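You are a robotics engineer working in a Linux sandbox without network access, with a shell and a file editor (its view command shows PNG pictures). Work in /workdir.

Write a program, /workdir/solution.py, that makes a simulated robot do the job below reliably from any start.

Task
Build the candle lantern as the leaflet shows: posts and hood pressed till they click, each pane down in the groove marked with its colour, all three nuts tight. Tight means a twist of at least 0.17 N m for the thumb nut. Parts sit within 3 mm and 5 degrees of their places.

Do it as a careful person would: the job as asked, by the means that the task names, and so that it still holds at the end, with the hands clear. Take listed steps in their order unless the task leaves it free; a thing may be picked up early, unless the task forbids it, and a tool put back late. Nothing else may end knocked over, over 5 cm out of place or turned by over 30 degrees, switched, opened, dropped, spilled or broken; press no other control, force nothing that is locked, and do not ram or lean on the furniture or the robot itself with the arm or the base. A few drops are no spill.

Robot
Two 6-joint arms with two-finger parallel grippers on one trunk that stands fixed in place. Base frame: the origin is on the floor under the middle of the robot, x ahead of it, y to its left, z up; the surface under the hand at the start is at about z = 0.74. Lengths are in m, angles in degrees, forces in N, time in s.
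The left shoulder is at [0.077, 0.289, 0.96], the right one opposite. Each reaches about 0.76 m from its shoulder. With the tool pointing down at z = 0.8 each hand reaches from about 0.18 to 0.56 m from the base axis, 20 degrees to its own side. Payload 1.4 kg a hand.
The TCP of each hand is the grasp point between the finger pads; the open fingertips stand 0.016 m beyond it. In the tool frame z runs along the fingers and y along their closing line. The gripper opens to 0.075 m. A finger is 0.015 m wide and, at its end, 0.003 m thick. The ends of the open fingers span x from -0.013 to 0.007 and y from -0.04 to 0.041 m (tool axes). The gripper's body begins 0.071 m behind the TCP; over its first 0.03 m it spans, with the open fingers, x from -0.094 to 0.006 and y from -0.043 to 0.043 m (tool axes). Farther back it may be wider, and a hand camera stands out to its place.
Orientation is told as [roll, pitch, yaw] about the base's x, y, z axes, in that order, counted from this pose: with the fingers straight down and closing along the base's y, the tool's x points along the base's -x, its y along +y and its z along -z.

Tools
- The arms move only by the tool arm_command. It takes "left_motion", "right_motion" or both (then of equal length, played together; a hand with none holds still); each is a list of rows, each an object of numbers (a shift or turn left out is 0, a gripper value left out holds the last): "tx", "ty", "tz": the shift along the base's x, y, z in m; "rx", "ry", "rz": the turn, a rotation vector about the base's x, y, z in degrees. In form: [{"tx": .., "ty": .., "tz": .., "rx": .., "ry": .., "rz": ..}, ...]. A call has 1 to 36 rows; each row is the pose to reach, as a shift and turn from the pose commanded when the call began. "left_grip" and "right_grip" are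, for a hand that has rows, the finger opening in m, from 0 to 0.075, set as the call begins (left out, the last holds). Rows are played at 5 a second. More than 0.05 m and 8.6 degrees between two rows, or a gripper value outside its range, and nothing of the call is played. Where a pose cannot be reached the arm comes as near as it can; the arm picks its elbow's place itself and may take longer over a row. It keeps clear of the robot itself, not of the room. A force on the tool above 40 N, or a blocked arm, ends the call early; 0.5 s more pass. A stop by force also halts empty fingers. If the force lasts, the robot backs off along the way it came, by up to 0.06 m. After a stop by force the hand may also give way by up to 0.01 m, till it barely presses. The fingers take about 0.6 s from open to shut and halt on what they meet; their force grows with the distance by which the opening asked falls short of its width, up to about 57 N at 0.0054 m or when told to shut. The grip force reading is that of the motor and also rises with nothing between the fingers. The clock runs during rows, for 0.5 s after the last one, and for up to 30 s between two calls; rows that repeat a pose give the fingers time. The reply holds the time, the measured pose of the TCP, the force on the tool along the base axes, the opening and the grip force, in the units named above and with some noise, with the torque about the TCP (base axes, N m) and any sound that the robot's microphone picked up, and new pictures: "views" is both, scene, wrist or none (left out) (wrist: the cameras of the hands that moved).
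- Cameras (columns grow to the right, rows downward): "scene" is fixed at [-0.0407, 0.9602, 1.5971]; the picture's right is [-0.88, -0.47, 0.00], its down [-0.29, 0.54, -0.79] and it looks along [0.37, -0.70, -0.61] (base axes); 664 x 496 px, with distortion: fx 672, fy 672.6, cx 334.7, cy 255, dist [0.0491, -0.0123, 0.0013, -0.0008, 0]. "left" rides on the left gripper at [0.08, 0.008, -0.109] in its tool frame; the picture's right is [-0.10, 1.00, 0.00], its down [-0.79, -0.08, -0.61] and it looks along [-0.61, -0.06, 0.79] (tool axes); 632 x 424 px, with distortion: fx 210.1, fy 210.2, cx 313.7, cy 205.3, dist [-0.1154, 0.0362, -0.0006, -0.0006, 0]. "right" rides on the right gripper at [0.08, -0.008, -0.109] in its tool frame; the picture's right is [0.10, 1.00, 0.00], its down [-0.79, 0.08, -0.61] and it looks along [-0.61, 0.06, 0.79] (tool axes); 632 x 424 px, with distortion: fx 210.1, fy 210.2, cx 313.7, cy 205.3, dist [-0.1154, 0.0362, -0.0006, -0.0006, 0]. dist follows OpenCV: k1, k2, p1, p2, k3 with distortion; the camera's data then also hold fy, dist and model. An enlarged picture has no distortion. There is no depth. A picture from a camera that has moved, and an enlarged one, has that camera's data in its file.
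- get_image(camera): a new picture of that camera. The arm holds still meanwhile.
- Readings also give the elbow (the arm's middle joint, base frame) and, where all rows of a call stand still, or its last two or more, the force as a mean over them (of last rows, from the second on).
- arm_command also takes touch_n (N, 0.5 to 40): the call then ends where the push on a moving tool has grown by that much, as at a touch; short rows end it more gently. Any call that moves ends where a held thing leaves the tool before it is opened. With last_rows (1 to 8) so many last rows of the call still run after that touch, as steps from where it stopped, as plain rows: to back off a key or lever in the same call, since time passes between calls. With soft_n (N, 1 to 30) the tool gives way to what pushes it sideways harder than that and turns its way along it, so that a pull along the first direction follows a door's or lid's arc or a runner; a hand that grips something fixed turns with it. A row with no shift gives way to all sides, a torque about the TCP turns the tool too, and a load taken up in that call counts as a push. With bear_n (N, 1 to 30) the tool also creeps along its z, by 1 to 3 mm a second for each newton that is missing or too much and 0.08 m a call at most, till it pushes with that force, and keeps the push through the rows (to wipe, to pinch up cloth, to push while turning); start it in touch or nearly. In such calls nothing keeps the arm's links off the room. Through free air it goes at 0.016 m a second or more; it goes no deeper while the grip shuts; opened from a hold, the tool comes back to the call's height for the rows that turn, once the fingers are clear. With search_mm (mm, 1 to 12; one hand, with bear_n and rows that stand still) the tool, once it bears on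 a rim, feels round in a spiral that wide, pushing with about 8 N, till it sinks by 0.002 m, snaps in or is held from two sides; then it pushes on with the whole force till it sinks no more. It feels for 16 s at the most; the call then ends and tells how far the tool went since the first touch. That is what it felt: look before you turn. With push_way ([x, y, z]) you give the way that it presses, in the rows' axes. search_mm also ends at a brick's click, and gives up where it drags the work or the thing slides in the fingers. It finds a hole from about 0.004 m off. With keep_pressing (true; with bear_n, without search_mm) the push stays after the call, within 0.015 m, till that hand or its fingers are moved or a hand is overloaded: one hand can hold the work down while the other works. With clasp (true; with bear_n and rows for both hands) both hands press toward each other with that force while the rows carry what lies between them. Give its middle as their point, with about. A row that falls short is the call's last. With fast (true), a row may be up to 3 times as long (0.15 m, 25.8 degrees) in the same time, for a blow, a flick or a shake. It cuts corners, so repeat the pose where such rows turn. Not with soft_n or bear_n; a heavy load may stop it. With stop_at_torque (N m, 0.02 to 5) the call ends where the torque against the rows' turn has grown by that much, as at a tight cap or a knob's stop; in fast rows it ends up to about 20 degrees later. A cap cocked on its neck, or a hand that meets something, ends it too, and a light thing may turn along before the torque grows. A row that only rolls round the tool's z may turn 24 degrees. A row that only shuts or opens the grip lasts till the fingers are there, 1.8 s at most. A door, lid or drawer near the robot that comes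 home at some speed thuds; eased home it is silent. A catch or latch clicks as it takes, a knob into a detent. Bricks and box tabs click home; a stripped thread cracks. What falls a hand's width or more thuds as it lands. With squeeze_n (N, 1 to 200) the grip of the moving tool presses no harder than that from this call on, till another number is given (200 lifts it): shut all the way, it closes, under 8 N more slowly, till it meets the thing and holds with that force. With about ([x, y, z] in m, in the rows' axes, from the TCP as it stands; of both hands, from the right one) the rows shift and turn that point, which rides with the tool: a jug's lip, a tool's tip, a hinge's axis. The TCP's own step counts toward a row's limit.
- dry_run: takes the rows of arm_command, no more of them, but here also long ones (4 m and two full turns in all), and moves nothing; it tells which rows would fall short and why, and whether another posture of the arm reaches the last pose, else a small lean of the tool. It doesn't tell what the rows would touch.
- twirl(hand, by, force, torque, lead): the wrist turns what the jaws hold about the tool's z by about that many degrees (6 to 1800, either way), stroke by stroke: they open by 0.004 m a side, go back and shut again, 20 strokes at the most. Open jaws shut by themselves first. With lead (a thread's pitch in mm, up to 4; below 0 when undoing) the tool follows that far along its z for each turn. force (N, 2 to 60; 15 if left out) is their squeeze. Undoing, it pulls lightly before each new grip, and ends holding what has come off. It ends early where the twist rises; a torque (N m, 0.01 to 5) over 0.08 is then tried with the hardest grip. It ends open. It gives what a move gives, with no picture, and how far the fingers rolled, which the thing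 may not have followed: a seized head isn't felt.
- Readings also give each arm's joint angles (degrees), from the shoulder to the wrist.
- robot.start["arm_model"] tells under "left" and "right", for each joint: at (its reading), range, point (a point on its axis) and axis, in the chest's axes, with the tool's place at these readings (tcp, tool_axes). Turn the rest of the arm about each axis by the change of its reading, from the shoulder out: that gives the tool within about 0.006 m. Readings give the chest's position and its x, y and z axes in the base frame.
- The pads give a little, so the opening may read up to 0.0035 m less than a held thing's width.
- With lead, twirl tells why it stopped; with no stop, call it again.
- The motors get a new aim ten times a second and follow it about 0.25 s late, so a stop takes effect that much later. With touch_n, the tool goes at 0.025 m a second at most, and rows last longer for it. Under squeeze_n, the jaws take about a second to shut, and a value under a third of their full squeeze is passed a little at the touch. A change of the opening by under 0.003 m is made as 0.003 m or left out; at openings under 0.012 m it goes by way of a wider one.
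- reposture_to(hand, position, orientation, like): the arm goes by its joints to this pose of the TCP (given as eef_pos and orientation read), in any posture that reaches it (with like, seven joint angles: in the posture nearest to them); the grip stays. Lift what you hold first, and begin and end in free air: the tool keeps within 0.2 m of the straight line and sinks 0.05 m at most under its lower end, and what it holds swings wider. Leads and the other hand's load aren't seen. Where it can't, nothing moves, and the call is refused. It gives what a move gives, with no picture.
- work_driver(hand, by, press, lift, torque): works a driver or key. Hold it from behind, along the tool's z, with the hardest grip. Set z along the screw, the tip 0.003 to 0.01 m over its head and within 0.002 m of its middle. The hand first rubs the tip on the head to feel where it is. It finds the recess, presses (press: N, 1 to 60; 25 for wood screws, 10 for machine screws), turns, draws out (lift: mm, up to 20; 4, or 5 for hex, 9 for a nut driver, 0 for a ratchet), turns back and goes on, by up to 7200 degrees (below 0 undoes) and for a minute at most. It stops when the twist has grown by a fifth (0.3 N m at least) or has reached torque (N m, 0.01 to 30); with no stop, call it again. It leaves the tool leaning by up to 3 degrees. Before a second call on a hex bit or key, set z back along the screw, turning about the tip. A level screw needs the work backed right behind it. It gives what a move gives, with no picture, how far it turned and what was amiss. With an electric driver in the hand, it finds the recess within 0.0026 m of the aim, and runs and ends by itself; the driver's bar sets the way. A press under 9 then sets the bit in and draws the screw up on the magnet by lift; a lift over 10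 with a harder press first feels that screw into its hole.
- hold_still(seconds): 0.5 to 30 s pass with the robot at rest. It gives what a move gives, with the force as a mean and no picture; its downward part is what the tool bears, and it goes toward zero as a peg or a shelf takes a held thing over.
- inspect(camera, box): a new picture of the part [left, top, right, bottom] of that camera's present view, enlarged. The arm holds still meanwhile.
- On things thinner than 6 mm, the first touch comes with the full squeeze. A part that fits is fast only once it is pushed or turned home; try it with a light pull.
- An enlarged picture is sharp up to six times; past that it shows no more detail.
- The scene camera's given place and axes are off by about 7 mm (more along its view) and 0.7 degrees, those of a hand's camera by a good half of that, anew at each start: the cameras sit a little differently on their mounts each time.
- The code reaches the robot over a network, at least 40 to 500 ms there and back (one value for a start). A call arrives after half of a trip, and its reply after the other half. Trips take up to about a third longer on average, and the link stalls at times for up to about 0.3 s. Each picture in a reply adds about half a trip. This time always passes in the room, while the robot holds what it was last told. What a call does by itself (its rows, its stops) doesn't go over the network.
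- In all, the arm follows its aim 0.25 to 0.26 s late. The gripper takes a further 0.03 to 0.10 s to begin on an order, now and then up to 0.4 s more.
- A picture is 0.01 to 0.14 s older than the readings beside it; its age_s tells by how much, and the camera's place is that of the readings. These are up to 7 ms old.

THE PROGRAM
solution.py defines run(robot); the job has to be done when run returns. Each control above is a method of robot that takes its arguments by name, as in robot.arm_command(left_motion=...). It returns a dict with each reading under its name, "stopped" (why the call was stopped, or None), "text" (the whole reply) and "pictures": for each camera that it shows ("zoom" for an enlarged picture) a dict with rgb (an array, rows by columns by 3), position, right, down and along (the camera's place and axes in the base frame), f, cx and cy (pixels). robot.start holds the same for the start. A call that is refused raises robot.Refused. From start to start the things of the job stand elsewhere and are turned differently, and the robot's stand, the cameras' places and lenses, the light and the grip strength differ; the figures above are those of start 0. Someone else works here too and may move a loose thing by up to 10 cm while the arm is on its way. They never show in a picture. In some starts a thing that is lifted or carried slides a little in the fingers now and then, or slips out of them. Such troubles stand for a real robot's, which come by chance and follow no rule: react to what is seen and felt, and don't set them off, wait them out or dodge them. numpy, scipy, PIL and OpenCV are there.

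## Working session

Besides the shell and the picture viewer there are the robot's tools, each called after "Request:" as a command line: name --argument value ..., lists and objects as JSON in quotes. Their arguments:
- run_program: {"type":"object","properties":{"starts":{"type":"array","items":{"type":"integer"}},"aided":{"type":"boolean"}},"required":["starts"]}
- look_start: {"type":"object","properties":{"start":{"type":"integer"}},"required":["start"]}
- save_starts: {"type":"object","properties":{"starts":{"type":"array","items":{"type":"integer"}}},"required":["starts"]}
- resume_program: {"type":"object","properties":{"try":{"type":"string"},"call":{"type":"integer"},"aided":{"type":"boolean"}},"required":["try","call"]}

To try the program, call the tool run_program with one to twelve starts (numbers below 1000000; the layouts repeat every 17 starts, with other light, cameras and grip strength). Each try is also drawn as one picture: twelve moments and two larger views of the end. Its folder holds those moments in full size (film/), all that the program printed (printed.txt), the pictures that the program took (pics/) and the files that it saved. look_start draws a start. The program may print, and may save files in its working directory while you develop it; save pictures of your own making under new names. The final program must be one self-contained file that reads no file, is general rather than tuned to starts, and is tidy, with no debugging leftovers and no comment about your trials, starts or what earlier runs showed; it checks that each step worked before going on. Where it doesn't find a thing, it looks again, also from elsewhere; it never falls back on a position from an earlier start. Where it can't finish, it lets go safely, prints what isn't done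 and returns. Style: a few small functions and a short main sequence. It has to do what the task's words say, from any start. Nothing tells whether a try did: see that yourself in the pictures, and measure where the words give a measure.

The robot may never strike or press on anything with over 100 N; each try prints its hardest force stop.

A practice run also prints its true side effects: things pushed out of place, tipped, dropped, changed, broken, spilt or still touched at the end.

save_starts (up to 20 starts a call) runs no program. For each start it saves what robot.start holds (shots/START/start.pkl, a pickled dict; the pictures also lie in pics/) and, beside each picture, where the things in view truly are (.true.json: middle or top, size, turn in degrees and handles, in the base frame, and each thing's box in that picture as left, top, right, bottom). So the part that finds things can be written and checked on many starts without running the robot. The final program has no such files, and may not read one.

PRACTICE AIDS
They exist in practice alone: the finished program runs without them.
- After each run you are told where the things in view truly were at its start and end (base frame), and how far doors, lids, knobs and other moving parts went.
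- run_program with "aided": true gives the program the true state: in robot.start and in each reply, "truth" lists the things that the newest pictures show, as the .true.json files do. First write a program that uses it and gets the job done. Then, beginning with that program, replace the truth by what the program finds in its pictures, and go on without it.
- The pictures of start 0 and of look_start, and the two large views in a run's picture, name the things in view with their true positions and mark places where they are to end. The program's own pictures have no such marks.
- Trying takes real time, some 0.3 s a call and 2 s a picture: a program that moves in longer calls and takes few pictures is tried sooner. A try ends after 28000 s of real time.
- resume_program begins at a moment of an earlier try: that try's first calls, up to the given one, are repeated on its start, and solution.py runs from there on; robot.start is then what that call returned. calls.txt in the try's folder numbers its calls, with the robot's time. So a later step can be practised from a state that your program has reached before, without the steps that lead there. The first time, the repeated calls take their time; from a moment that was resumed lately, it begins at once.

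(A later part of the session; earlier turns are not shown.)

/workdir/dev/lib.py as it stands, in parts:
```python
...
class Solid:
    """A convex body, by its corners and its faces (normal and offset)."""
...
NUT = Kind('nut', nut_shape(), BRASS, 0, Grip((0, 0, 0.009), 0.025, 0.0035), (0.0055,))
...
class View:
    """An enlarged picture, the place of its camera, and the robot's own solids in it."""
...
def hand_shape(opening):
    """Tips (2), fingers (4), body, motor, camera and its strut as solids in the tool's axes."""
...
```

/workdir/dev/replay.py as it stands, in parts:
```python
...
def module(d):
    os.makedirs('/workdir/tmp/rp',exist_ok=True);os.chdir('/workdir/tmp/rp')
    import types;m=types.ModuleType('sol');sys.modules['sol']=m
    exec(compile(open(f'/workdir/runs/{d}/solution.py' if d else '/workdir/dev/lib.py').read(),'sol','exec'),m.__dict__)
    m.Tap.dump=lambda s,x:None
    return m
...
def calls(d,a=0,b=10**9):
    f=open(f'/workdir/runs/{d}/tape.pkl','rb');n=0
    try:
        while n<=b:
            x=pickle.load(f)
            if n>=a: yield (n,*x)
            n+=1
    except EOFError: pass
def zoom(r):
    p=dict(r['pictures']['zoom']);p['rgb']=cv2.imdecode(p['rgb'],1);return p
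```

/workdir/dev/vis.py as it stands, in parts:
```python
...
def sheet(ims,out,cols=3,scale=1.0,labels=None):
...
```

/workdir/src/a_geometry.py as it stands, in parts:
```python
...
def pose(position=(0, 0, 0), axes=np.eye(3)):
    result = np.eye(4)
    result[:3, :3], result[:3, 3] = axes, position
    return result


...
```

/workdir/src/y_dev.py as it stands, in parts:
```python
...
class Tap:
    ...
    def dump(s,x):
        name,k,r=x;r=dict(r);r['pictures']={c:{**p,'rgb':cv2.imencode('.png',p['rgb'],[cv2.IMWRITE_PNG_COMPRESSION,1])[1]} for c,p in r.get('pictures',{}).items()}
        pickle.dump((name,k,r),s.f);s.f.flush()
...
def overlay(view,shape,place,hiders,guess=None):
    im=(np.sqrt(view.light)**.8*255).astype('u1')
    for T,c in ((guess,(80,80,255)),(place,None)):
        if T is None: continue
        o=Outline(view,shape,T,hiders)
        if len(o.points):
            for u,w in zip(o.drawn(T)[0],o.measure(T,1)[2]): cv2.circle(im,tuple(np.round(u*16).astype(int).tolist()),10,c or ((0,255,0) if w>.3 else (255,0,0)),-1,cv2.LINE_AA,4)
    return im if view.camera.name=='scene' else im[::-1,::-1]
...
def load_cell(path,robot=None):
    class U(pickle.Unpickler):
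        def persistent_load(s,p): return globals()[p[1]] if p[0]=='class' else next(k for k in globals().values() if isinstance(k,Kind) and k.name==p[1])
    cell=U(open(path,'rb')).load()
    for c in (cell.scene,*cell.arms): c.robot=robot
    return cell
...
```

```bash
cd /workdir/dev && cat s3.py | head -50; grep -h -E "grasp (nut|hood)" ../runs/019_start*/log.txt | cut -c1-140 | head -50; grep -h "TIGHT after" ../runs/019_start*/log.txt | awk '{printf "%s/%s ",$6,$8}'
```

```text
from replay import *
import vis
m=module('019_start12')
cell=m.load_cell('/workdir/runs/019_start12/ck0999.cell')
nut=[t for t in cell.all(m.NUT) if abs(t.place[0,3]-.584)<.01][0]
cams=dict(scene=cell.scene,left=cell.arms[0],right=cell.arms[1]);ims=[];lab=[]
for n,name,k,r in calls('019_start12',0,1012):
    if name=='inspect':
        c=cams[k['camera']]
        if c is not cell.scene: c.posture(r['pictures']['zoom']);c.aim=c.angles
        v=m.View(zoom(r),c)
        p=v.project(nut.middle)
        if v.shows(p) and (n<100 or n>850):
            f=m.fit([v],nut.kind.shape,nut.place,m.doubt(.012,.0001,.1,.1));print(n,k['camera'],round(f.quality,2),f.place[:3,3])
            if n in(1002,1009): ims.append(m.overlay(v,nut.kind.shape,nut.place,[]));lab.append(n)
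vis.sheet([np.ascontiguousarray(cv2.resize(i,(632,424))) for i in ims],'a.png',2,1,lab)
[c161 356s cpu62]   fit#139 grasp nut right q=0.34 at [0.3085 0.0879 0.7388] d [-1.2  1.2 -1.2] [-0.1  0.   0. ]
[c178 392s cpu65]   fit#142 grasp nut left q=0.41 at [0.3718 0.0978 0.7387] d [-0.3 -1.7 -1.3] [0.  0.1 0. ]
[c196 428s cpu67]   fit#145 grasp nut right q=0.41 at [0.3631 0.0097 0.7379] d [ 0.3  1.6 -2.1] [-0.1  0.1  0. ]
[c797 1431s cpu174]   fit#563 grasp nut left q=0.37 at [0.4793 0.1771 0.7385] d [-1.  -1.7 -1.5] [0.  0.1 0. ]
[c903 1707s cpu183]   fit#584 grasp nut right q=0.00 at [ 0.4598 -0.2367  0.7405] d [1.9 4.6 0.5] [-0. -0.  0.]
[c913 1732s cpu185]   fit#589 grasp nut right q=0.48 at [ 0.4549 -0.3324  0.7377] d [ 1.2 -0.6 -2.3] [-0.   0.3 -0. ]
[c1007 1859s cpu208]   fit#674 grasp nut right q=0.48 at [ 0.3984 -0.4401  0.7368] d [-0.6 -0.3 -3.2] [ 0.1  0.3 -0. ]
[c1124 2146s cpu219]   fit#707 grasp hood right q=0.63 at [ 0.5613 -0.3969  0.7381] d [ 0.7  0.6 -1.9] [-0.  0.  0.]
[c104 264s cpu46]   fit#99 grasp nut right q=0.41 at [0.3579 0.0748 0.7381] d [ 2.4 -0.4 -1.9] [-0.1  0.1 -0. ]
[c121 300s cpu48]   fit#102 grasp nut right q=0.45 at [ 0.3514 -0.0434  0.7392] d [ 1.8  1.  -0.8] [-0.1  0.1  0. ]
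[c791 1530s cpu172]   fit#575 grasp nut right q=0.63 at [ 0.4531 -0.0787  0.738 ] d [-0.3  2.1 -2. ] [-0.1 -0.1 -0. ]
[c906 1826s cpu183]   fit#612 grasp nut right q=0.01 at [ 0.466  -0.184   0.7408] d [ 7.  -3.5  0.8] [ 0.  -0.1  0. ]
[c916 1855s cpu186]   fit#619 grasp nut right q=0.48 at [ 0.4705 -0.2621  0.7386] d [ 3.3 -0.8 -1.4] [-0.   0.2 -0. ]
[c994 1985s cpu207]   fit#686 grasp nut right q=0.41 at [ 0.4376 -0.3184  0.7379] d [-0.8  1.8 -2.1] [0.  0.2 0. ]
[c1049 2086s cpu219]   fit#742 grasp nut right q=0.38 at [ 0.3955 -0.4374  0.7395] d [ 1.3  0.3 -0.5] [ 0.  0. -0.]
[c1152 2248s cpu245]   fit#841 grasp hood right q=0.70 at [ 0.5346 -0.4431  0.7388] d [ 2.1  1.  -1.2] [0. 0. 0.]
[c101 246s cpu44]   fit#79 grasp nut left q=0.40 at [0.3496 0.0798 0.7386] d [ 1.  -0.1 -1.4] [ 0.1  0.2 -0. ]
[c118 283s cpu48]   fit#82 grasp nut left q=0.45 at [0.3387 0.1281 0.7388] d [-0.2 -0.9 -1.2] [ 0.2  0.  -0. ]
[c785 1337s cpu170]   fit#592 grasp nut right q=0.67 at [ 0.3624 -0.0973  0.738 ] d [ 2.1  2.  -2. ] [-0.2  0.2 -0. ]
[c905 1618s cpu183]   fit#641 grasp nut left q=0.48 at [ 0.3311 -0.1592  0.738 ] d [ 1.5 -0.9 -2. ] [0.2 0.1 0. ]
[c1034 1910s cpu194]   fit#690 grasp nut left q=0.47 at [0.3985 0.459  0.7381] d [-0.8 -0.1 -1.9] [-0.1  0.2 -0. ]
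[c1144 2187s cpu203]   fit#715 grasp hood right q=0.64 at [ 0.7022 -0.1122  0.7395] d [ 2.   0.9 -0.5] [-0.  0. -0.]
[c1161 2217s cpu205]   fit#718 grasp hood right q=0.76 at [ 0.3414 -0.0991  0.7392] d [ 0.4  0.7 -0.8] [0.  0.1 0. ]
[c99 217s cpu45]   fit#80 grasp nut right q=0.48 at [ 0.364  -0.0116  0.7378] d [ 2.7 -1.2 -2.2] [-0.1  0.1 -0. ]
[c115 250s cpu48]   fit#83 grasp nut left q=0.37 at [0.3354 0.1189 0.7384] d [ 1.5 -4.1 -1.6] [0.1 0.1 0. ]
[c899 1335s cpu193]   fit#681 grasp nut left q=0.63 at [0.4344 0.1777 0.7374] d [-3.9 -1.  -2.6] [ 0.  0. -0.]
[c1001 1592s cpu202]   fit#702 grasp nut left q=0.15 at [0.5714 0.2146 0.7384] d [-12.4   1.6  -1.6] [0.1 0.1 0. ]
[c1011 1610s cpu204]   fit#708 grasp nut left q=0.38 at [0.5904 0.2101 0.7384] d [-9.6  2.3 -1.6] [-0.   0.1 -0. ]
[c1119 1871s cpu211]   fit#729 grasp nut right q=0.43 at [ 0.4175 -0.3799  0.7381] d [-1.5 -0.  -1.9] [0.1 0.1 0. ]
[c1262 2168s cpu227]   fit#798 grasp hood right q=0.57 at [ 0.6973 -0.1621  0.7392] d [ 2.  -1.2 -0.8] [-0.1  0.  -0. ]
[c1279 2192s cpu227]   fit#801 grasp hood right q=0.65 at [ 0.4414 -0.3811  0.7387] d [-0.6  0.3 -1.3] [0. 0. 0.]
[c95 237s cpu39]   fit#67 grasp nut right q=0.47 at [0.4263 0.1393 0.7385] d [ 0.9  2.4 -1.5] [-0.1  0.1  0. ]
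[c113 280s cpu43]   fit#70 grasp nut right q=0.55 at [0.4623 0.0019 0.7374] d [-1.4  2.1 -2.6] [-0.2 -0.1  0. ]
[c95 210s cpu37]   fit#66 grasp nut right q=0.36 at [0.4367 0.0307 0.7384] d [-0.2  1.  -1.6] [-0.1  0.  -0. ]
[c113 246s cpu40]   fit#69 grasp nut left q=0.31 at [0.4421 0.077  0.7386] d [ 3.  -1.  -1.4] [ 0.1  0.1 -0. ]
[c129 278s cpu43]   fit#72 grasp nut right q=0.36 at [ 0.4112 -0.048   0.7375] d [-2.2 -0.4 -2.5] [-0.1  0.1 -0. ]
[c95 225s cpu38]   fit#68 grasp nut right q=0.40 at [ 0.397  -0.0379  0.738 ] d [-0. -2. -2.] [-0.1  0.   0. ]
[c839 1450s cpu174]   fit#636 grasp nut right q=0.35 at [ 0.4047 -0.1452  0.7388] d [ 0.3 -0.9 -1.2] [-0.   0.1  0. ]
[c952 1741s cpu184]   fit#669 grasp nut left q=0.48 at [0.7079 0.0123 0.7388] d [ 1.7 -1.  -1.2] [0.1 0.2 0. ]
[c960 1760s cpu188]   fit#678 grasp nut left q=0.46 at [0.7077 0.0124 0.7392] d [ 1.8 -0.6 -0.8] [0.1 0.2 0. ]
[c970 1784s cpu192]   fit#686 grasp nut left q=0.47 at [0.7078 0.0133 0.7391] d [ 0.9 -0.3 -0.9] [0.1 0.2 0. ]
[c978 1803s cpu196]   fit#693 grasp nut left q=0.48 at [0.7091 0.012  0.7387] d [ 3.  -2.2 -1.3] [0.1 0.2 0. ]
[c986 1822s cpu200]   fit#702 grasp nut left q=0.46 at [0.7076 0.0129 0.7389] d [ 1.5 -0.2 -1.1] [0.1 0.2 0. ]
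[c991 1836s cpu201]   fit#703 grasp nut right q=0.48 at [ 0.4165 -0.3793  0.7376] d [ 0.1 -0.6 -2.4] [ 0.1  0.2 -0. ]
[c1028 1906s cpu210]   fit#736 grasp nut left q=0.21 at [0.3657 0.0674 0.8765] d [ 5.7 -0.5 -0.5] [ 0.2 -0.3  0. ]
[c1040 1929s cpu213]   fit#750 grasp nut left q=0.17 at [0.3604 0.0673 0.8767] d [ 0.3 -0.7 -0.1] [ 0.8 -0.5  0. ]
[c1052 1952s cpu217]   fit#763 grasp nut left q=0.19 at [0.3611 0.0665 0.8745] d [ 0.8 -2.9 -0.4] [ 0.2 -0.7 -0. ]
[c1064 1975s cpu221]   fit#776 grasp nut left q=0.21 at [0.3658 0.068  0.8768] d [ 5.8  0.1 -0.1] [ 0.1 -0.6 -0. ]
[c1069 1988s cpu222]   fit#777 grasp hood right q=0.55 at [ 0.6801 -0.4483  0.7388] d [ 1.5 -0.6 -1.2] [-0.1  0.  -0. ]
[c1086 2015s cpu223]   fit#780 grasp hood right q=0.53 at [ 0.4608 -0.419   0.7391] d [-0.3 -0.  -0.9] [-0.  0. -0.]
2256/0.4 2256/0.3 2256/-0.2 2256/-0.3 2344/-0.2 2256/-0.2 2256/-0.1 2256/-0.4 2344/-0.2 2344/-0.1 2256/-0.2 2336/0.2 2528/-0.3 2256/-0.2 2256/0.3 
```

```bash
cd /workdir/dev && cat > s11.py <<'E'
from replay import *
import vis,glob,re,pickle
m=module(None)
def collect(what):
    data=[]
    for run in sorted(glob.glob('/workdir/runs/019_start*')):
        run=run.split('/')[-1];want={}
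        for l in open(f'/workdir/runs/{run}/log.txt'):
            g=re.match(r'\[c(\d+) .*grasp '+what+r' (\w+) q=([\d.]+) at \[(.*?)\]',l)
            if g and float(g[3])>.3: want[int(g[1])]=(g[2],np.array(g[4].split(),float))
        if not want: continue
        cell=m.load_cell(sorted(glob.glob(f'/workdir/runs/{run}/ck*.cell'))[0])
        for n,name,k,r in calls(run,min(want),max(want)):
            if n in want:
                c=cell.arms[want[n][0]=='right'];c.posture(r['pictures']['zoom']);c.aim=c.angles
                v=m.View(zoom(r),c);v.hiders+=m.hand_shape(.045 if what=='nut' else .065).at(c.place).solids[:7]
                data.append((run,n,zoom(r),v.place,v.hiders and [(s.corners,s.faces) for s in v.hiders],want[n][1],k['box']))
    return data
for what in ('nut','hood'): pickle.dump(collect(what),open(f'/workdir/tmp/{what}s.pkl','wb'))
E
python3 s11.py; cat > s12.py <<'E'
from replay import *
import vis
m=module(None);fit=m._fit
class Cam:
    name='left'
    def __init__(s,p): s.p=p
    def posture(s,p): return None
    def placed(s,p): return (s.p,)
def load(what,shrink=1):
    out=[]
    for run,n,pic,place,hid,at,box in pickle.load(open(f'/workdir/tmp/{what}s.pkl','rb')):
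        if shrink!=1:
            pic={**pic,'rgb':cv2.resize(pic['rgb'],None,fx=shrink,fy=shrink,interpolation=cv2.INTER_AREA),'f':pic['f']*shrink,'cx':(pic['cx']+.5)*shrink-.5,'cy':(pic['cy']+.5)*shrink-.5}
        v=m.View(pic,Cam(place));v.hiders=[m.Solid(*h) for h in hid];out.append((v,m.pose(at),box))
    return out
if __name__=='__main__':
    D=load('nut');print([(d[2][2]-d[2][0],round(d[0].focal/210,1)) for d in D])
    ims=[m.overlay(v,m.NUT.shape,p,[]) for v,p,_ in D[::6]][:6]
    vis.sheet([np.ascontiguousarray(cv2.resize(i,(632,424))) for i in ims],'a.png',3,.8,list(range(6)))
E
python3 s12.py
```

```text
[(60, 6.8), (60, 6.8), (60, 6.8), (60, 6.8), (60, 6.6), (60, 6.7), (60, 6.8), (60, 6.8), (61, 6.5), (62, 6.5), (60, 6.8), (60, 6.8), (60, 6.8), (60, 6.8), (60, 6.6), (60, 6.7), (60, 6.8), (60, 6.8), (60, 6.8), (61, 6.6), (60, 6.7), (60, 6.8), (60, 6.6), (60, 6.8), (60, 6.8), (60, 6.8), (60, 6.8), (60, 6.8), (60, 6.8), (65, 6.5), (65, 6.5), (66, 6.6), (67, 6.5), (65, 6.5), (60, 6.7), (60, 6.8), (63, 6.5), (70, 6.1), (60, 6.6), (60, 6.8), (60, 6.8), (60, 6.6), (60, 6.8), (60, 6.5), (60, 6.8), (60, 6.8), (60, 6.7), (60, 6.7)]
```

View /workdir/tmp/a.png

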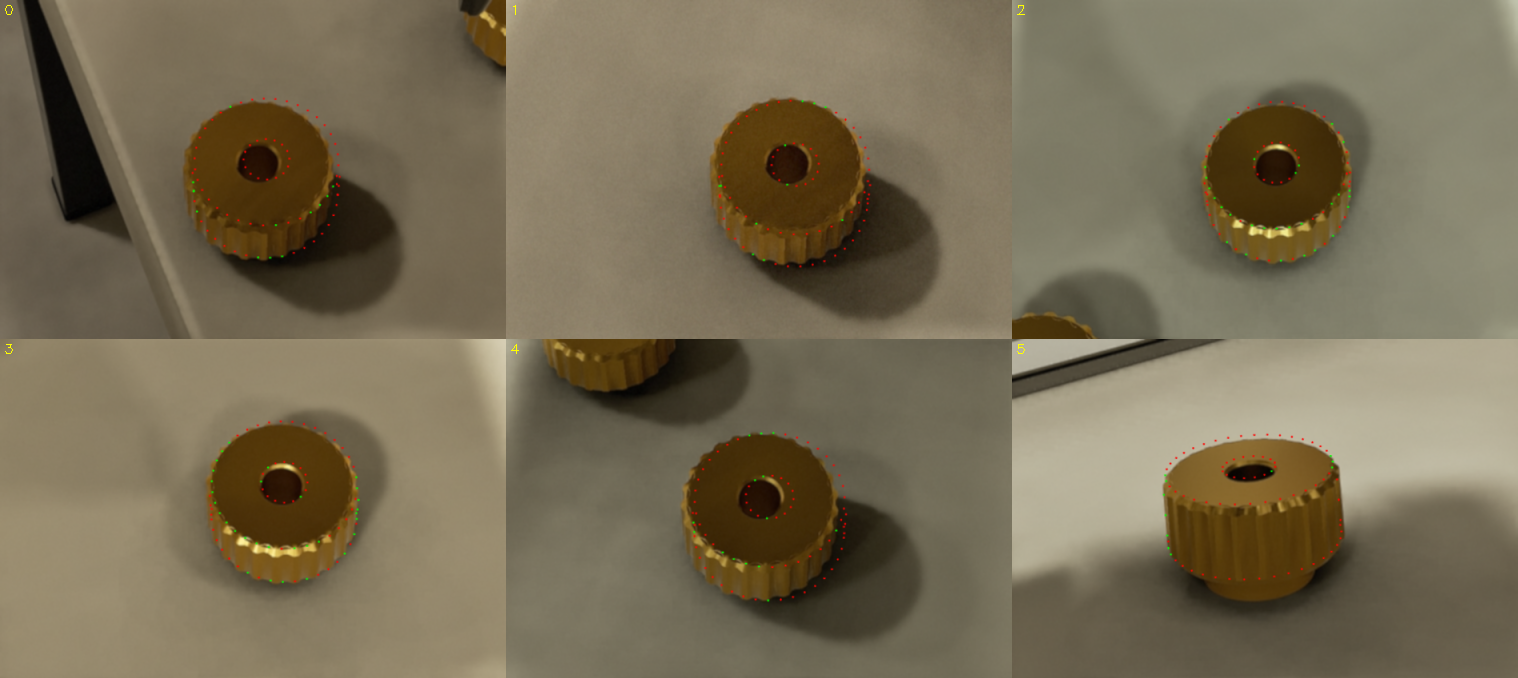

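```bash
cd /workdir && cat build.sh && wc -l src/*.py && cat src/a_geometry.py src/b_shapes.py
```

```text
#!/bin/bash
cd /workdir/src
if [ "$1" = final ]; then cat [a-w]_*.py | grep -v '#DEV' > ../solution.py; else cat [a-w]_*.py y_dev.py > ../dev/lib.py; cat ../dev/lib.py ${1:-z_exp.py} > ../solution.py; fi
python3 -m py_compile ../solution.py
   111 src/a_geometry.py
   266 src/b_shapes.py
   197 src/c_vision.py
   307 src/d_arm.py
   253 src/e_cell.py
   276 src/f_survey.py
   122 src/g_plan.py
   271 src/h_skills.py
   161 src/w_main.py
    82 src/y_dev.py
    25 src/z_exp.py
    16 src/z_lag.py
    72 src/z_nut.py
     8 src/z_over.py
  2167 total
"""Build the candle lantern.

Every part is known as a wire model that is fitted to the edges in the pictures.  The same fits
calibrate the arms.  One hand carries a part, while its own camera and that of the other hand
line the part up with its place, and see afterwards that it sits there.
"""
import contextlib
import functools
import itertools
from dataclasses import dataclass

import cv2
import numpy as np
from scipy.spatial import ConvexHull, cKDTree
from scipy.spatial.transform import Rotation

TABLE = 0.74
UP = np.array([0.0, 0.0, 1.0])
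DOWN = np.diag([-1.0, 1.0, -1.0])
DEGREE = np.pi / 180


class Trouble(Exception):
    """A step did not work out."""


# ---------------------------------------------------------------- poses (4 x 4 matrices)

def norm(v):
    return np.linalg.norm(v, axis=-1)


def unit(v):
    return v / norm(v)[..., None]


def spin(vector):
    return cv2.Rodrigues(np.asarray(vector, float))[0]


def spin_vector(matrix):
    return cv2.Rodrigues(np.ascontiguousarray(matrix[:3, :3]))[0][:, 0]


def pose(position=(0, 0, 0), axes=np.eye(3)):
    result = np.eye(4)
    result[:3, :3], result[:3, 3] = axes, position
    return result


def turned(degrees):
    return pose(axes=spin(UP * degrees * DEGREE))


def standing(position, degrees=0):
    return pose((*position[:2], TABLE)) @ turned(degrees)


def raised(place, height):
    return pose(UP * height) @ place


def heading(vector):
    return np.arctan2(vector[1], vector[0]) / DEGREE


def inverse(place):
    return pose(-place[:3, 3] @ place[:3, :3], place[:3, :3].T)


def apply(place, points):
    return points @ place[:3, :3].T + place[:3, 3]


def nudge(place, step):
    """The place after a shift and turn (six numbers) along its own axes."""
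    return place @ pose(step[:3], spin(step[3:]))


def gap(start, end):
    """The nudge that leads from one place to another."""
    change = inverse(start) @ end
    return np.r_[change[:3, 3], spin_vector(change)]


def carry(place):
    """The matrix that tells a small nudge of a place in the axes that the place is given in."""
    (x, y, z), axes = place[:3, 3], place[:3, :3]
    result = np.zeros((6, 6))
    result[:3, :3] = result[3:, 3:] = axes
    result[:3, 3:] = np.array([(0, -z, y), (z, 0, -x), (-y, x, 0)]) @ axes
    return result


def line(start, end, step=0.01, degrees=4):
    """Evenly spaced places on the straight way, without the first."""
    change = gap(start, end)
    count = int(max(norm(change[:3]) / step, norm(change[3:]) / DEGREE / degrees)) + 1
    return [nudge(start, change * (k + 1) / count) for k in range(count)]


def doubt(across, height, lean, turn):
    """How far a pose may be off (m and degrees), as the columns of a matrix of nudges."""
    return np.diag([across, across, height, lean * DEGREE, lean * DEGREE, turn * DEGREE])


def joined(*doubts):
    values, vectors = np.linalg.eigh(sum(d @ d.T for d in doubts))
    return vectors * np.sqrt(np.maximum(values, 1e-14))


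# ---------------------------------------------------------------- wire models

class Solid:
    """A convex body, by its corners and its faces (normal and offset)."""

    def __init__(self, corners, faces):
        self.corners, self.faces = corners, faces
        self.middle = corners.mean(0)
        self.radius = norm(corners - self.middle).max()

    def at(self, place):
        return Solid(apply(place, self.corners), self.faces @ inverse(place))


class Shape:
    """Edges (point, direction, side seen from), cones, solids, points on the skin, and the edges' contrast."""

    def __init__(self, edges=np.zeros((0, 3, 3)), cones=(), solids=(), skin=np.zeros((0, 3)), contrast=0.08):
        self.edges, self.cones, self.solids, self.skin = edges, list(cones), list(solids), skin
        self.contrast = contrast

    def __add__(self, other):
        return Shape(np.r_[self.edges, other.edges], self.cones + other.cones,
                     self.solids + other.solids, np.r_[self.skin, other.skin], self.contrast)

    def at(self, place):
        edges = self.edges @ place[:3, :3].T
        edges[:, 0] += place[:3, 3]
        return Shape(edges, [(apply(place, ends), radii) for ends, radii in self.cones],
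                     [s.at(place) for s in self.solids], apply(place, self.skin), self.contrast)

    def around(self, radius, angles):
        return sum((self.at(turned(a) @ pose((radius, 0, 0))) for a in angles), Shape())

    def outline(self, eye):
        """Points and directions of the edges that face the eye, and of the cones' contours."""
        edges = self.edges[((eye - self.edges[:, 0]) * self.edges[:, 2]).sum(1) >= 0]
        points, ways = [edges[:, 0]], [edges[:, 1]]
        for (a, b), (r0, r1) in self.cones:
            axis = unit(b - a)
            height = (eye - a) @ axis
            out = eye - a - axis * height
            cosine = (r0 + (r1 - r0) * height / norm(b - a)) / norm(out)
            aside = np.cross(axis, unit(out)) * np.sqrt(max(0, 1 - cosine ** 2))
            for side in (1, -1) if abs(cosine) < 1 else ():
                way = cosine * unit(out) + side * aside
                points.append(spaced(a + r0 * way, b + r1 * way, 0.003))
                ways.append(np.tile(unit(points[-1][1] - points[-1][0]), (len(points[-1]), 1)))
        return np.concatenate(points), np.concatenate(ways)


def hidden(points, eye, solids):
    """Which of the points lie behind one of the solids."""
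    result = np.zeros(len(points), bool)
    rays = unit(points - eye)
    for body in solids:
        middle = body.middle - eye
        near = np.flatnonzero(middle @ middle - (rays @ middle) ** 2 < body.radius ** 2)
        if len(near):
            a = points[near] @ body.faces[:, :3].T + body.faces[:, 3] + 0.00025
            b = body.faces[:, :3] @ eye + body.faces[:, 3] + 0.00025
            t = a / np.where(a == b, 1e-12, a - b)
            result[near] |= np.where(b < a, t, 0).max(1, initial=0) < np.where(b >= a, t, 1).min(1, initial=1)
    return result


def spaced(a, b, step):
    count = max(2, round(norm(b - a) / step))
    return a + (b - a) * ((np.arange(count) + 0.5) / count)[:, None]


def polygon(count, radius, z):
    angles = np.arange(count) * 2 * np.pi / count
    return np.c_[radius * np.cos(angles), radius * np.sin(angles), np.full(count, z)]


def oblong(x, y, z):
    return np.array([(x, y, z), (-x, y, z), (-x, -y, z), (x, -y, z)], float)


def strokes(starts, ends, step=0.003):
    return Shape(np.array([(point, unit(b - a), (0, 0, 0))
                           for a, b in zip(starts, ends) for point in spaced(a, b, step)]))


def loop(corners, step=0.003):
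    return strokes(corners, np.roll(corners, -1, 0), step)


def ring(radius, z, inside=False, step=0.002):
    """A circle; one inside a hole shows from the far side only."""
    points = polygon(max(16, round(2 * np.pi * radius / step)), radius, z)
    out = points * (1, 1, 0) / radius
    return Shape(np.stack([points, np.cross(UP, out), (UP - out) * inside], 1))


def solid(*corners):
    corners = np.concatenate(corners).astype(float)
    hull = ConvexHull(corners)
    skin = []
    for a, b, c in corners[hull.simplices]:
        n = int(max(norm(b - a), norm(c - a), norm(c - b)) / 0.004) + 1
        i, j = np.triu_indices(n + 1)
        skin.append(a + np.outer(i, b - c) / n + np.outer(j, c - a) / n)
    skin = np.concatenate(skin)
    keep = np.unique(np.round(skin / (0.006, 0.006, 0.003)), axis=0, return_index=True)[1]
    return Shape(solids=[Solid(corners, np.unique(hull.equations.round(7), axis=0))], skin=skin[keep])


def block(low, high):
    return solid(list(itertools.product(*zip(low, high))))


def cage(lower, upper, step=0.003):
    return loop(lower, step) + loop(upper, step) + strokes(lower, upper, step)


def prism(lower, upper, step=0.003):
    return cage(lower, upper, step) + solid(lower, upper)


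def cone(r0, z0, r1, z1):
    contour = Shape(cones=[(np.outer((z0, z1), UP), (r0, r1))])
    return contour + solid(polygon(16, r0, z0), polygon(16, r1, z1))


def tube(radius, z0, z1):
    return cone(radius, z0, radius, z1)


def drum(radius, z0, z1):
    return tube(radius, z0, z1) + ring(radius, z0) + ring(radius, z1)


# ---------------------------------------------------------------- the parts of the kit

CORNERS, SIDES = range(0, 360, 60), range(30, 360, 60)
RODS, POST_HOLES = CORNERS[::2], CORNERS[1::2]
CORNER_RADIUS, GROOVE_RADIUS, MARK_RADIUS = 0.074, 0.0641, 0.0738
PITCH = 0.036  # between the parts in a rack
THREAD = 0.0063  # how far a nut is screwed down from where it first comes to rest


def slots(z):
    mouth = loop(oblong(0.0041, 0.0286, z), 0.004) + loop(oblong(0.0021, 0.0266, z - 0.002), 0.004)
    return mouth.around(GROOVE_RADIUS, SIDES)


def base_shape():
    plate = cage(polygon(6, 0.0918, 0), polygon(6, 0.0918, 0.016))
    plate += Shape(solids=solid(polygon(6, 0.0918, 0), polygon(6, 0.0918, 0.014)).solids,
                   skin=solid(polygon(6, 0.0918, 0), polygon(6, 0.0918, 0.016)).skin)
    recess = ring(0.0275, 0.016) + ring(0.0264, 0.0141, True)
    mark = loop(oblong(0.004, 0.015, 0.0161), 0.002)
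    hole = ring(0.00615, 0.016) + ring(0.0048, 0.0144, True)
    rod = tube(0.00287, 0.016, 0.148) + ring(0.0024, 0.1487)
    return (plate + recess + slots(0.016) + mark.around(MARK_RADIUS, SIDES)
            + hole.around(CORNER_RADIUS, POST_HOLES) + rod.around(CORNER_RADIUS, RODS))


def frame_shape():
    def bar(height):
        return solid(*[polygon(6, r, z)[:2] for r in (0.0623, 0.092) for z in (0, height)])

    rims = cage(polygon(6, 0.092, 0), polygon(6, 0.092, 0.012))
    rims += loop(polygon(6, 0.0623, 0)) + loop(polygon(6, 0.0623, 0.012))
    bars = Shape(solids=bar(0.0098).solids, skin=bar(0.012).skin).around(0, CORNERS)
    hole = ring(0.0054, 0.012) + ring(0.0038, 0.0104, True)
    return rims + bars + slots(0.012) + hole.around(CORNER_RADIUS, CORNERS)


def roof_shape():
    plate = prism(polygon(6, 0.092, 0.0128), polygon(6, 0.092, 0.0145))
    hip = prism(polygon(6, 0.048, 0.0145), polygon(6, 0.0189, 0.036))
    chimney = tube(0.0159, 0.036, 0.056) + ring(0.0159, 0.056) + tube(0.0123, 0.056, 0.0647)
    return plate + hip + chimney + ring(0.0109, 0.066) + ring(0.0036, 0.0145).around(CORNER_RADIUS, RODS)


def cup_shape():
    wall = Shape(cones=tube(0.0253, 0, 0.018).cones, solids=tube(0.0253, 0, 0.015).solids,
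                 skin=tube(0.0253, 0, 0.018).skin)
    return wall + ring(0.0253, 0) + ring(0.0253, 0.018) + ring(0.0231, 0.018) + ring(0.021, 0.0151, True)


def candle_shape():
    body = tube(0.0198, 0.001, 0.0587) + ring(0.0198, 0.001) + ring(0.0188, 0.06)
    return Shape(contrast=0.035) + body + tube(0.001, 0.06, 0.07)


def post_shape():
    return tube(0.0044, 0.001, 0.009) + drum(0.00644, 0.009, 0.105) + tube(0.0029, 0.105, 0.1135) + ring(0.0018, 0.115)


def nut_shape():
    return tube(0.0123, 0.0045, 0.013) + ring(0.0123, 0.0045) + ring(0.0119, 0.014) + ring(0.0038, 0.014)


def hood_shape():
    eye = Shape(skin=tube(0.012, 0.028, 0.053).skin)
    return tube(0.0172, 0, 0.017) + ring(0.0172, 0) + ring(0.0222, 0.0172) + cone(0.0222, 0.0172, 0.004, 0.028) + eye


@dataclass(frozen=True)
class Grip:
    """Where to take a part: the point between the pads, the width there, and how low the fingertips go."""
    point: tuple
    width: float
    floor: float
    yaws: tuple = (0,)


@dataclass(frozen=True, eq=False)
class Kind:
    """A sort of part.  It looks the same after a turn by its period; a round one has none.

    On the way to its seat it must be lined up at each of the mouths (heights above the seat).
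    """
    name: str
    shape: Shape
    hue: float
    period: int
    grip: Grip = None
    mouths: tuple = ()
    weight: float = 0.5
    clicks: bool = False

    def turns(self):
        return [turned(a) for a in range(0, 360, self.period or 15)]


def corner(angle, radius, z):
    return turned(angle) @ pose((radius, 0, z))


BRASS, COPPER, BEECH, WALNUT, GLASS, WAX = 0.66, 0.27, 0.58, -1, -2, -3
BASE = Kind('base', base_shape(), WALNUT, 120,
            Grip((CORNER_RADIUS, 0, 0.12), 0.006, 0.107, (90, 70, 110, 270, 250, 290)), weight=4.5)
CUP = Kind('cup', cup_shape(), BRASS, 0, Grip((0, 0, 0.014), 0.0506, 0.0095), (0.005,), 0.8)
CANDLE = Kind('candle', candle_shape(), WAX, 0, Grip((0, 0, 0.05), 0.04, 0.04), (0.015,), 0.7)
SLEEVE = Kind('sleeve', drum(0.00644, 0, 0.096) + ring(0.0055, 0.096), BRASS, 0,
              Grip((0, 0, 0.085), 0.013, 0.074), (0.133,))
POST = Kind('post', post_shape(), BRASS, 0, Grip((0, 0, 0.094), 0.013, 0.083), (0.009,), 0.9, True)
FRAME = Kind('frame', frame_shape(), WALNUT, 60, Grip((0, 0.0668, 0.008), 0.0257, 0.003, (0, 180)), (0.037, 0.01), 0.9)
PANE = Kind('pane', prism(oblong(0.0015, 0.026, 0), oblong(0.0015, 0.026, 0.125)), GLASS, 180,
            Grip((0, 0, 0.122), 0.003, 0.117, (90,)), (0.1155, 0.0075), 0.4)
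ROOF = Kind('roof', roof_shape(), COPPER, 120, Grip((0, 0, 0.049), 0.032, 0.04, range(0, 120, 15)), (0.0122,), 2)
NUT = Kind('nut', nut_shape(), BRASS, 0, Grip((0, 0, 0.009), 0.025, 0.0035), (0.0055,))
HOOD = Kind('hood', hood_shape(), COPPER, 0, Grip((0, 0, 0.0172), 0.0445, 0.008), (0.0103,), 0.5, True)
POST_RACK = Kind('post rack', prism(oblong(0.0245, 0.112, 0), oblong(0.0245, 0.112, 0.0155), 0.005), BEECH, 360)
PANE_RACK = Kind('pane rack', prism(oblong(0.111, 0.0367, 0), oblong(0.111, 0.0367, 0.025), 0.005), BEECH, 180)
SEATS = {
    CUP: [pose((0, 0, 0.011))],
    CANDLE: [pose((0, 0, 0.014))],
    SLEEVE: [corner(a, CORNER_RADIUS, 0.016) for a in RODS],
    POST: [corner(a, CORNER_RADIUS, 0.007) for a in POST_HOLES],
    FRAME: [pose((0, 0, 0.112))],
    PANE: [corner(a, GROOVE_RADIUS, 0.0085) for a in SIDES],
    ROOF: [pose((0, 0, 0.124))],
    NUT: [corner(a, CORNER_RADIUS, 0.138 + THREAD) for a in RODS],
    HOOD: [pose((0, 0, 0.1797))]}
RACKED = {
    POST_RACK: [(POST, pose((0, (k + 0.5) * PITCH, 0.007))) for k in range(3)]
               + [(SLEEVE, pose((0, -(k + 0.5) * PITCH, 0.016))) for k in range(3)],
    PANE_RACK: [(PANE, pose(((k - 2.5) * PITCH, 0, 0.006))) for k in range(6)]}
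```

```bash
cd /workdir && cat src/c_vision.py
```

```text
# ---------------------------------------------------------------- fitting wire models to pictures

class View:
    """An enlarged picture, the place of its camera, and the robot's own solids in it."""

    def __init__(self, picture, camera):
        self.focal, self.centre = picture['f'], np.array([picture['cx'], picture['cy']])
        self.light = cv2.GaussianBlur((picture['rgb'].astype('f4') / 255) ** 2, (0, 0), 0.8)
        self.size = np.array(self.light.shape[1::-1])
        self.camera, self.posture = camera, camera.posture(picture)
        self.place, self.blur, self.hiders, self.maps = camera.placed(self.posture)[0], np.zeros((6, 6)), [], {}

    def project(self, points):
        seen = apply(inverse(self.place), points)
        return seen[..., :2] / np.maximum(seen[..., 2:], 0.01) * self.focal + self.centre

    def shows(self, pixels):
        return ((pixels > 3) & (pixels < self.size - 4)).all(-1)

    def gather(self, maps, layers, points):
        """The values of maps (of any scale) at points; 0 outside the picture."""
        pixels = self.project(points)
        index = ((pixels + 0.5) * maps.shape[2] / self.size[0]).astype(int)
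        index = np.clip(index, 0, np.array(maps.shape[:0:-1]) - 1)
        return np.where(self.shows(pixels), maps[layers, index[..., 1], index[..., 0]], 0).astype('f4')

    def edge_maps(self, blur, contrast):
        """Blurred maps of the edges' strength, for eight directions."""
        if (blur, contrast) not in self.maps:
            scale = 1 if blur < 4 else 0.5
            image = cv2.resize(255 * np.sqrt(self.light), None, fx=scale, fy=scale, interpolation=cv2.INTER_AREA)
            gx, gy = (cv2.Sobel(image, -1, *order, scale=1 / 8) for order in ((1, 0), (0, 1)))
            xx, yy, xy = (np.einsum('ijk,ijk->ij', a, b) for a, b in ((gx, gx), (gy, gy), (gx, gy)))
            power, angle = (xx + yy) / (image.mean(2) + 30) ** 2, np.arctan2(2 * xy, xx - yy)
            strength = power / (power + contrast ** 2)
            layers = (strength * np.exp(6 * np.cos(angle - np.float32(k * np.pi / 4)) - 6) for k in range(8))
            layers = (cv2.GaussianBlur(cv2.GaussianBlur(m, (0, 0), 1) ** 2, (0, 0), blur * scale) for m in layers)
            self.maps[blur, contrast] = np.sqrt(np.array(list(layers)) * blur * scale).astype('f2')
        return self.maps[blur, contrast]

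    def tint(self, hue):
        """A map of how well each pixel's colour goes with a material."""
        colour = np.sqrt(self.light)
        colour *= 0.5 / np.median(colour[::4, ::4], (0, 1))
        red, green, blue = colour.transpose(2, 0, 1)
        strength = (colour.max(2) - colour.min(2)) / (colour.max(2) + 0.05)
        if hue == WAX:
            return np.clip(2 - 5 * strength, 0, 1) * np.clip(10 * green - 2.8, 0, 1)
        if hue == WALNUT:
            return np.clip(4.5 - 10 * red, 0, 1) * np.clip(12 * (red - blue) / (red + 0.05), 0, 1)
        if hue == GLASS:
            return np.clip(5 * strength - 0.7, 0, 1)
        shade = (green - blue) / np.maximum(red - blue, 0.01)
        return np.clip(5 * strength - 0.7, 0, 1) * np.exp(-((shade - hue) / 0.3) ** 2)

    def crossings(self, pixels, normals, reach, contrast):
        """Offsets and strengths of the picture's edges along short lines through pixels."""
        steps = np.arange(-reach - 2, reach + 2.1, 0.5)
        spots = pixels[:, None] + steps[:, None] * normals[:, None]
        along = normals[:, None, ::-1] * (1, -1)
        profile = sum(cv2.remap(self.light, (spots + k * along).astype('f4'), None, cv2.INTER_LINEAR,
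                                borderMode=cv2.BORDER_REPLICATE) for k in (-1.5, 0, 1.5)) / 3
        slope, level = norm(profile[:, 2:] - profile[:, :-2]), profile[:, 2:-2].mean(2) + 1e-4
        a, b, c = slope[:, :-2], slope[:, 1:-1], slope[:, 2:]
        power, peak = (b / (2 * level + 0.235 * np.sqrt(level))) ** 2, (b > a) & (b >= c)
        offsets = steps[2:-2] + 0.25 * (a - c) / np.minimum(a - 2 * b + c, -1e-6)
        return offsets * peak, power / (power + contrast ** 2) * peak


class Outline:
    """The edge points of a shape that one view shows."""

    def __init__(self, view, shape, place, hiders=()):
        eye = view.place[:3, 3]
        self.view, self.contrast = view, shape.contrast
        self.points, self.ways = shape.outline(apply(inverse(place), eye))
        spots = apply(place, self.points)
        keep = view.shows(view.project(spots)) & ((spots - eye) @ view.place[:3, 2] > 0.02)
        keep &= abs((unit(spots - eye) * (self.ways @ place[:3, :3].T)).sum(1)) < 0.98
        keep[keep] &= ~hidden(self.points[keep], apply(inverse(place), eye), shape.solids)
        keep[keep] &= ~hidden(spots[keep], eye, [*hiders, *view.hiders])
        self.points, self.ways = self.points[keep], self.ways[keep]

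    def drawn(self, place):
        """Pixels, the edges' normals there, and how the pixels move as the place is nudged."""
        view, local = self.view, inverse(self.view.place) @ place
        seen = apply(local, self.points)
        slopes = (local[:2, :3] - seen[:, :2, None] / seen[:, 2:, None] * local[2, :3]) * view.focal / seen[:, 2:, None]
        normals = unit(np.einsum('nij,nj->ni', slopes, self.ways))[:, ::-1] * (1, -1)
        slopes = np.concatenate([slopes, np.cross(self.points[:, None], slopes)], 2)
        return view.project(apply(place, self.points)), normals, slopes

    def sample(self, place, count):
        """Some of the points, with the layer of the edge maps that each belongs to."""
        some = np.random.default_rng(0).permutation(len(self.points))[:count]
        normals = self.drawn(place)[1][some]
        return self.points[some], np.round(np.arctan2(normals[:, 1], normals[:, 0]) * 8 / np.pi).astype(int) % 8

    def measure(self, place, width):
        """For each point: the slope of its offset, the offset of the nearest edge, and a weight."""
        pixels, normals, slopes = self.drawn(place)
        offsets, strengths = self.view.crossings(pixels, normals, int(2.5 * width) + 1, self.contrast)
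        weights = strengths ** 2 * np.exp(-0.5 * (offsets / width) ** 2)
        best = np.arange(len(pixels)), weights.argmax(1)
        return np.einsum('ni,nij->nj', normals, slopes), offsets[best], weights[best]


@dataclass
class Fit:
    """A fitted place, how firmly the pictures hold it, and the share of the edges that they show."""
    place: np.ndarray
    firmness: np.ndarray
    quality: float


def outlines(views, shape, place, hiders):
    found = [Outline(view, shape, place, hiders) for view in views]
    return [outline for outline in found if len(outline.points) >= 12]


def search(traces, place, spread):
    """Try random places within the spread, from coarse to fine, and return the best."""
    random = np.random.default_rng(0)
    samples = [trace.sample(place, 200 // len(traces)) for trace in traces]
    motion = np.concatenate([trace.drawn(place)[2] for trace in traces]) @ spread
    _, reach, ways = np.linalg.svd(motion.reshape(-1, 6) / np.sqrt(len(motion)), full_matrices=False)
    best, scatter = np.zeros((1, 6)), 1.2 * np.eye(6)
    for blur in [b for b in (12, 12, 6, 6, 3, 3, 1.5, 1.5) if b <= max(norm(reach) / 2, 3)]:
        tries = np.r_[best, random.choice(best, 1000) + random.normal(size=(1000, 6)) @ scatter]
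        steps = tries @ spread.T
        turns = Rotation.from_rotvec(steps[:, 3:]).as_matrix().transpose(0, 2, 1)
        score = sum(trace.view.gather(trace.view.edge_maps(blur, trace.contrast), layers,
                                      apply(place, points @ turns + steps[:, None, :3])).sum(1)
                    for trace, (points, layers) in zip(traces, samples))
        best = tries[np.argsort(0.004 * (tries ** 2).sum(1) - score / (score.max() + 1e-9))[:30]]
        scatter = np.minimum(0.7 * blur / (reach + 1e-9), 0.5)[:, None] * ways
    return nudge(place, spread @ best[0])


def fit(views, shape, guess, spread, hiders=()):
    """The place near the guess where the shape's edges lie on those of the pictures.

    The unknowns are a nudge within the spread, and for each view one within its own blur.
    """
    traces = outlines(views, shape, guess, hiders)
    place = search(traces, guess, spread) if traces else guess
    step = np.r_[np.linalg.solve(spread, gap(guess, place)), np.zeros(6 * len(views))]
    local = carry(inverse(guess))
    mixes = {view: np.hstack([spread] + [local @ other.blur * (other is view) for other in views]) for view in views}
    for widths in ((3, 2, 1.5), (1.5, 1, 1, 1)):
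        traces = outlines(views, shape, place, hiders)
        if not traces:
            return Fit(guess, np.zeros((6, 6)), 0)
        for width in widths:
            measures = [trace.measure(nudge(guess, mixes[trace.view] @ step), width) for trace in traces]
            slopes, offsets, weights = map(np.concatenate, zip(*measures))
            mixed = np.concatenate([m[0] @ mixes[trace.view] for m, trace in zip(measures, traces)])
            trust = weights / (1.5 * width) ** 2
            step += np.linalg.solve(mixed.T * trust @ mixed + np.eye(len(step)), mixed.T * trust @ offsets - step)
            place = nudge(guess, spread @ step[:6])
    return Fit(place, slopes.T * trust @ slopes, weights.mean())


def likeness(view, shape, hue, starts, spots):
    """How well colours and edges go with a shape, for each of the starts moved to each of the spots."""
    tint, skin = view.tint(hue)[None], shape.skin[::len(shape.skin) // 30 + 1]
    scores = np.array([view.gather(tint, 0, spots[:, None] + apply(start, skin)).mean(1) for start in starts])
    scores[scores < 0.3] = 0
    patches = np.round(spots[:, :2] / 0.1) @ (1, 100)
    for start, score in zip(starts, scores):
        for patch in np.unique(patches[score > 0]):
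            near = (patches == patch) & (score > 0)
            place = pose(spots[near].mean(0)) @ start
            points, layers = Outline(view, shape, place).sample(place, 100)
            edges = view.gather(view.edge_maps(3, shape.contrast), layers, spots[near, None] + apply(start, points))
            score[near] *= edges.sum(1) / (len(points) + 10)
    return scores


def scan(views, shape, hue, starts, spots, hiders):
    """The likeliest places of a shape, as one of the starts moved to one of the spots."""
    scores, counts = np.zeros((len(starts), len(spots))), np.full(len(spots), 0.5)
    for view in views:
        shown = view.shows(view.project(spots))
        shown[shown] = ~hidden(spots[shown] + 0.015 * UP, view.place[:3, 3], hiders + view.hiders)
        if shown.any():
            scores[:, shown] += likeness(view, shape, hue, starts, spots[shown])
            counts += shown
    scores, places = scores / counts, []
    least = 0.3 * scores.max(initial=0.03)
    while len(places) < 5 and scores.max(initial=0) > least:
        k, spot = np.unravel_index(scores.argmax(), scores.shape)
        places.append(pose(spots[spot]) @ starts[k])
        scores[:, norm(spots - spots[spot]) < max(0.02, 0.4 * np.ptp(shape.skin, axis=0)[:2].min())] = 0
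    return places
```

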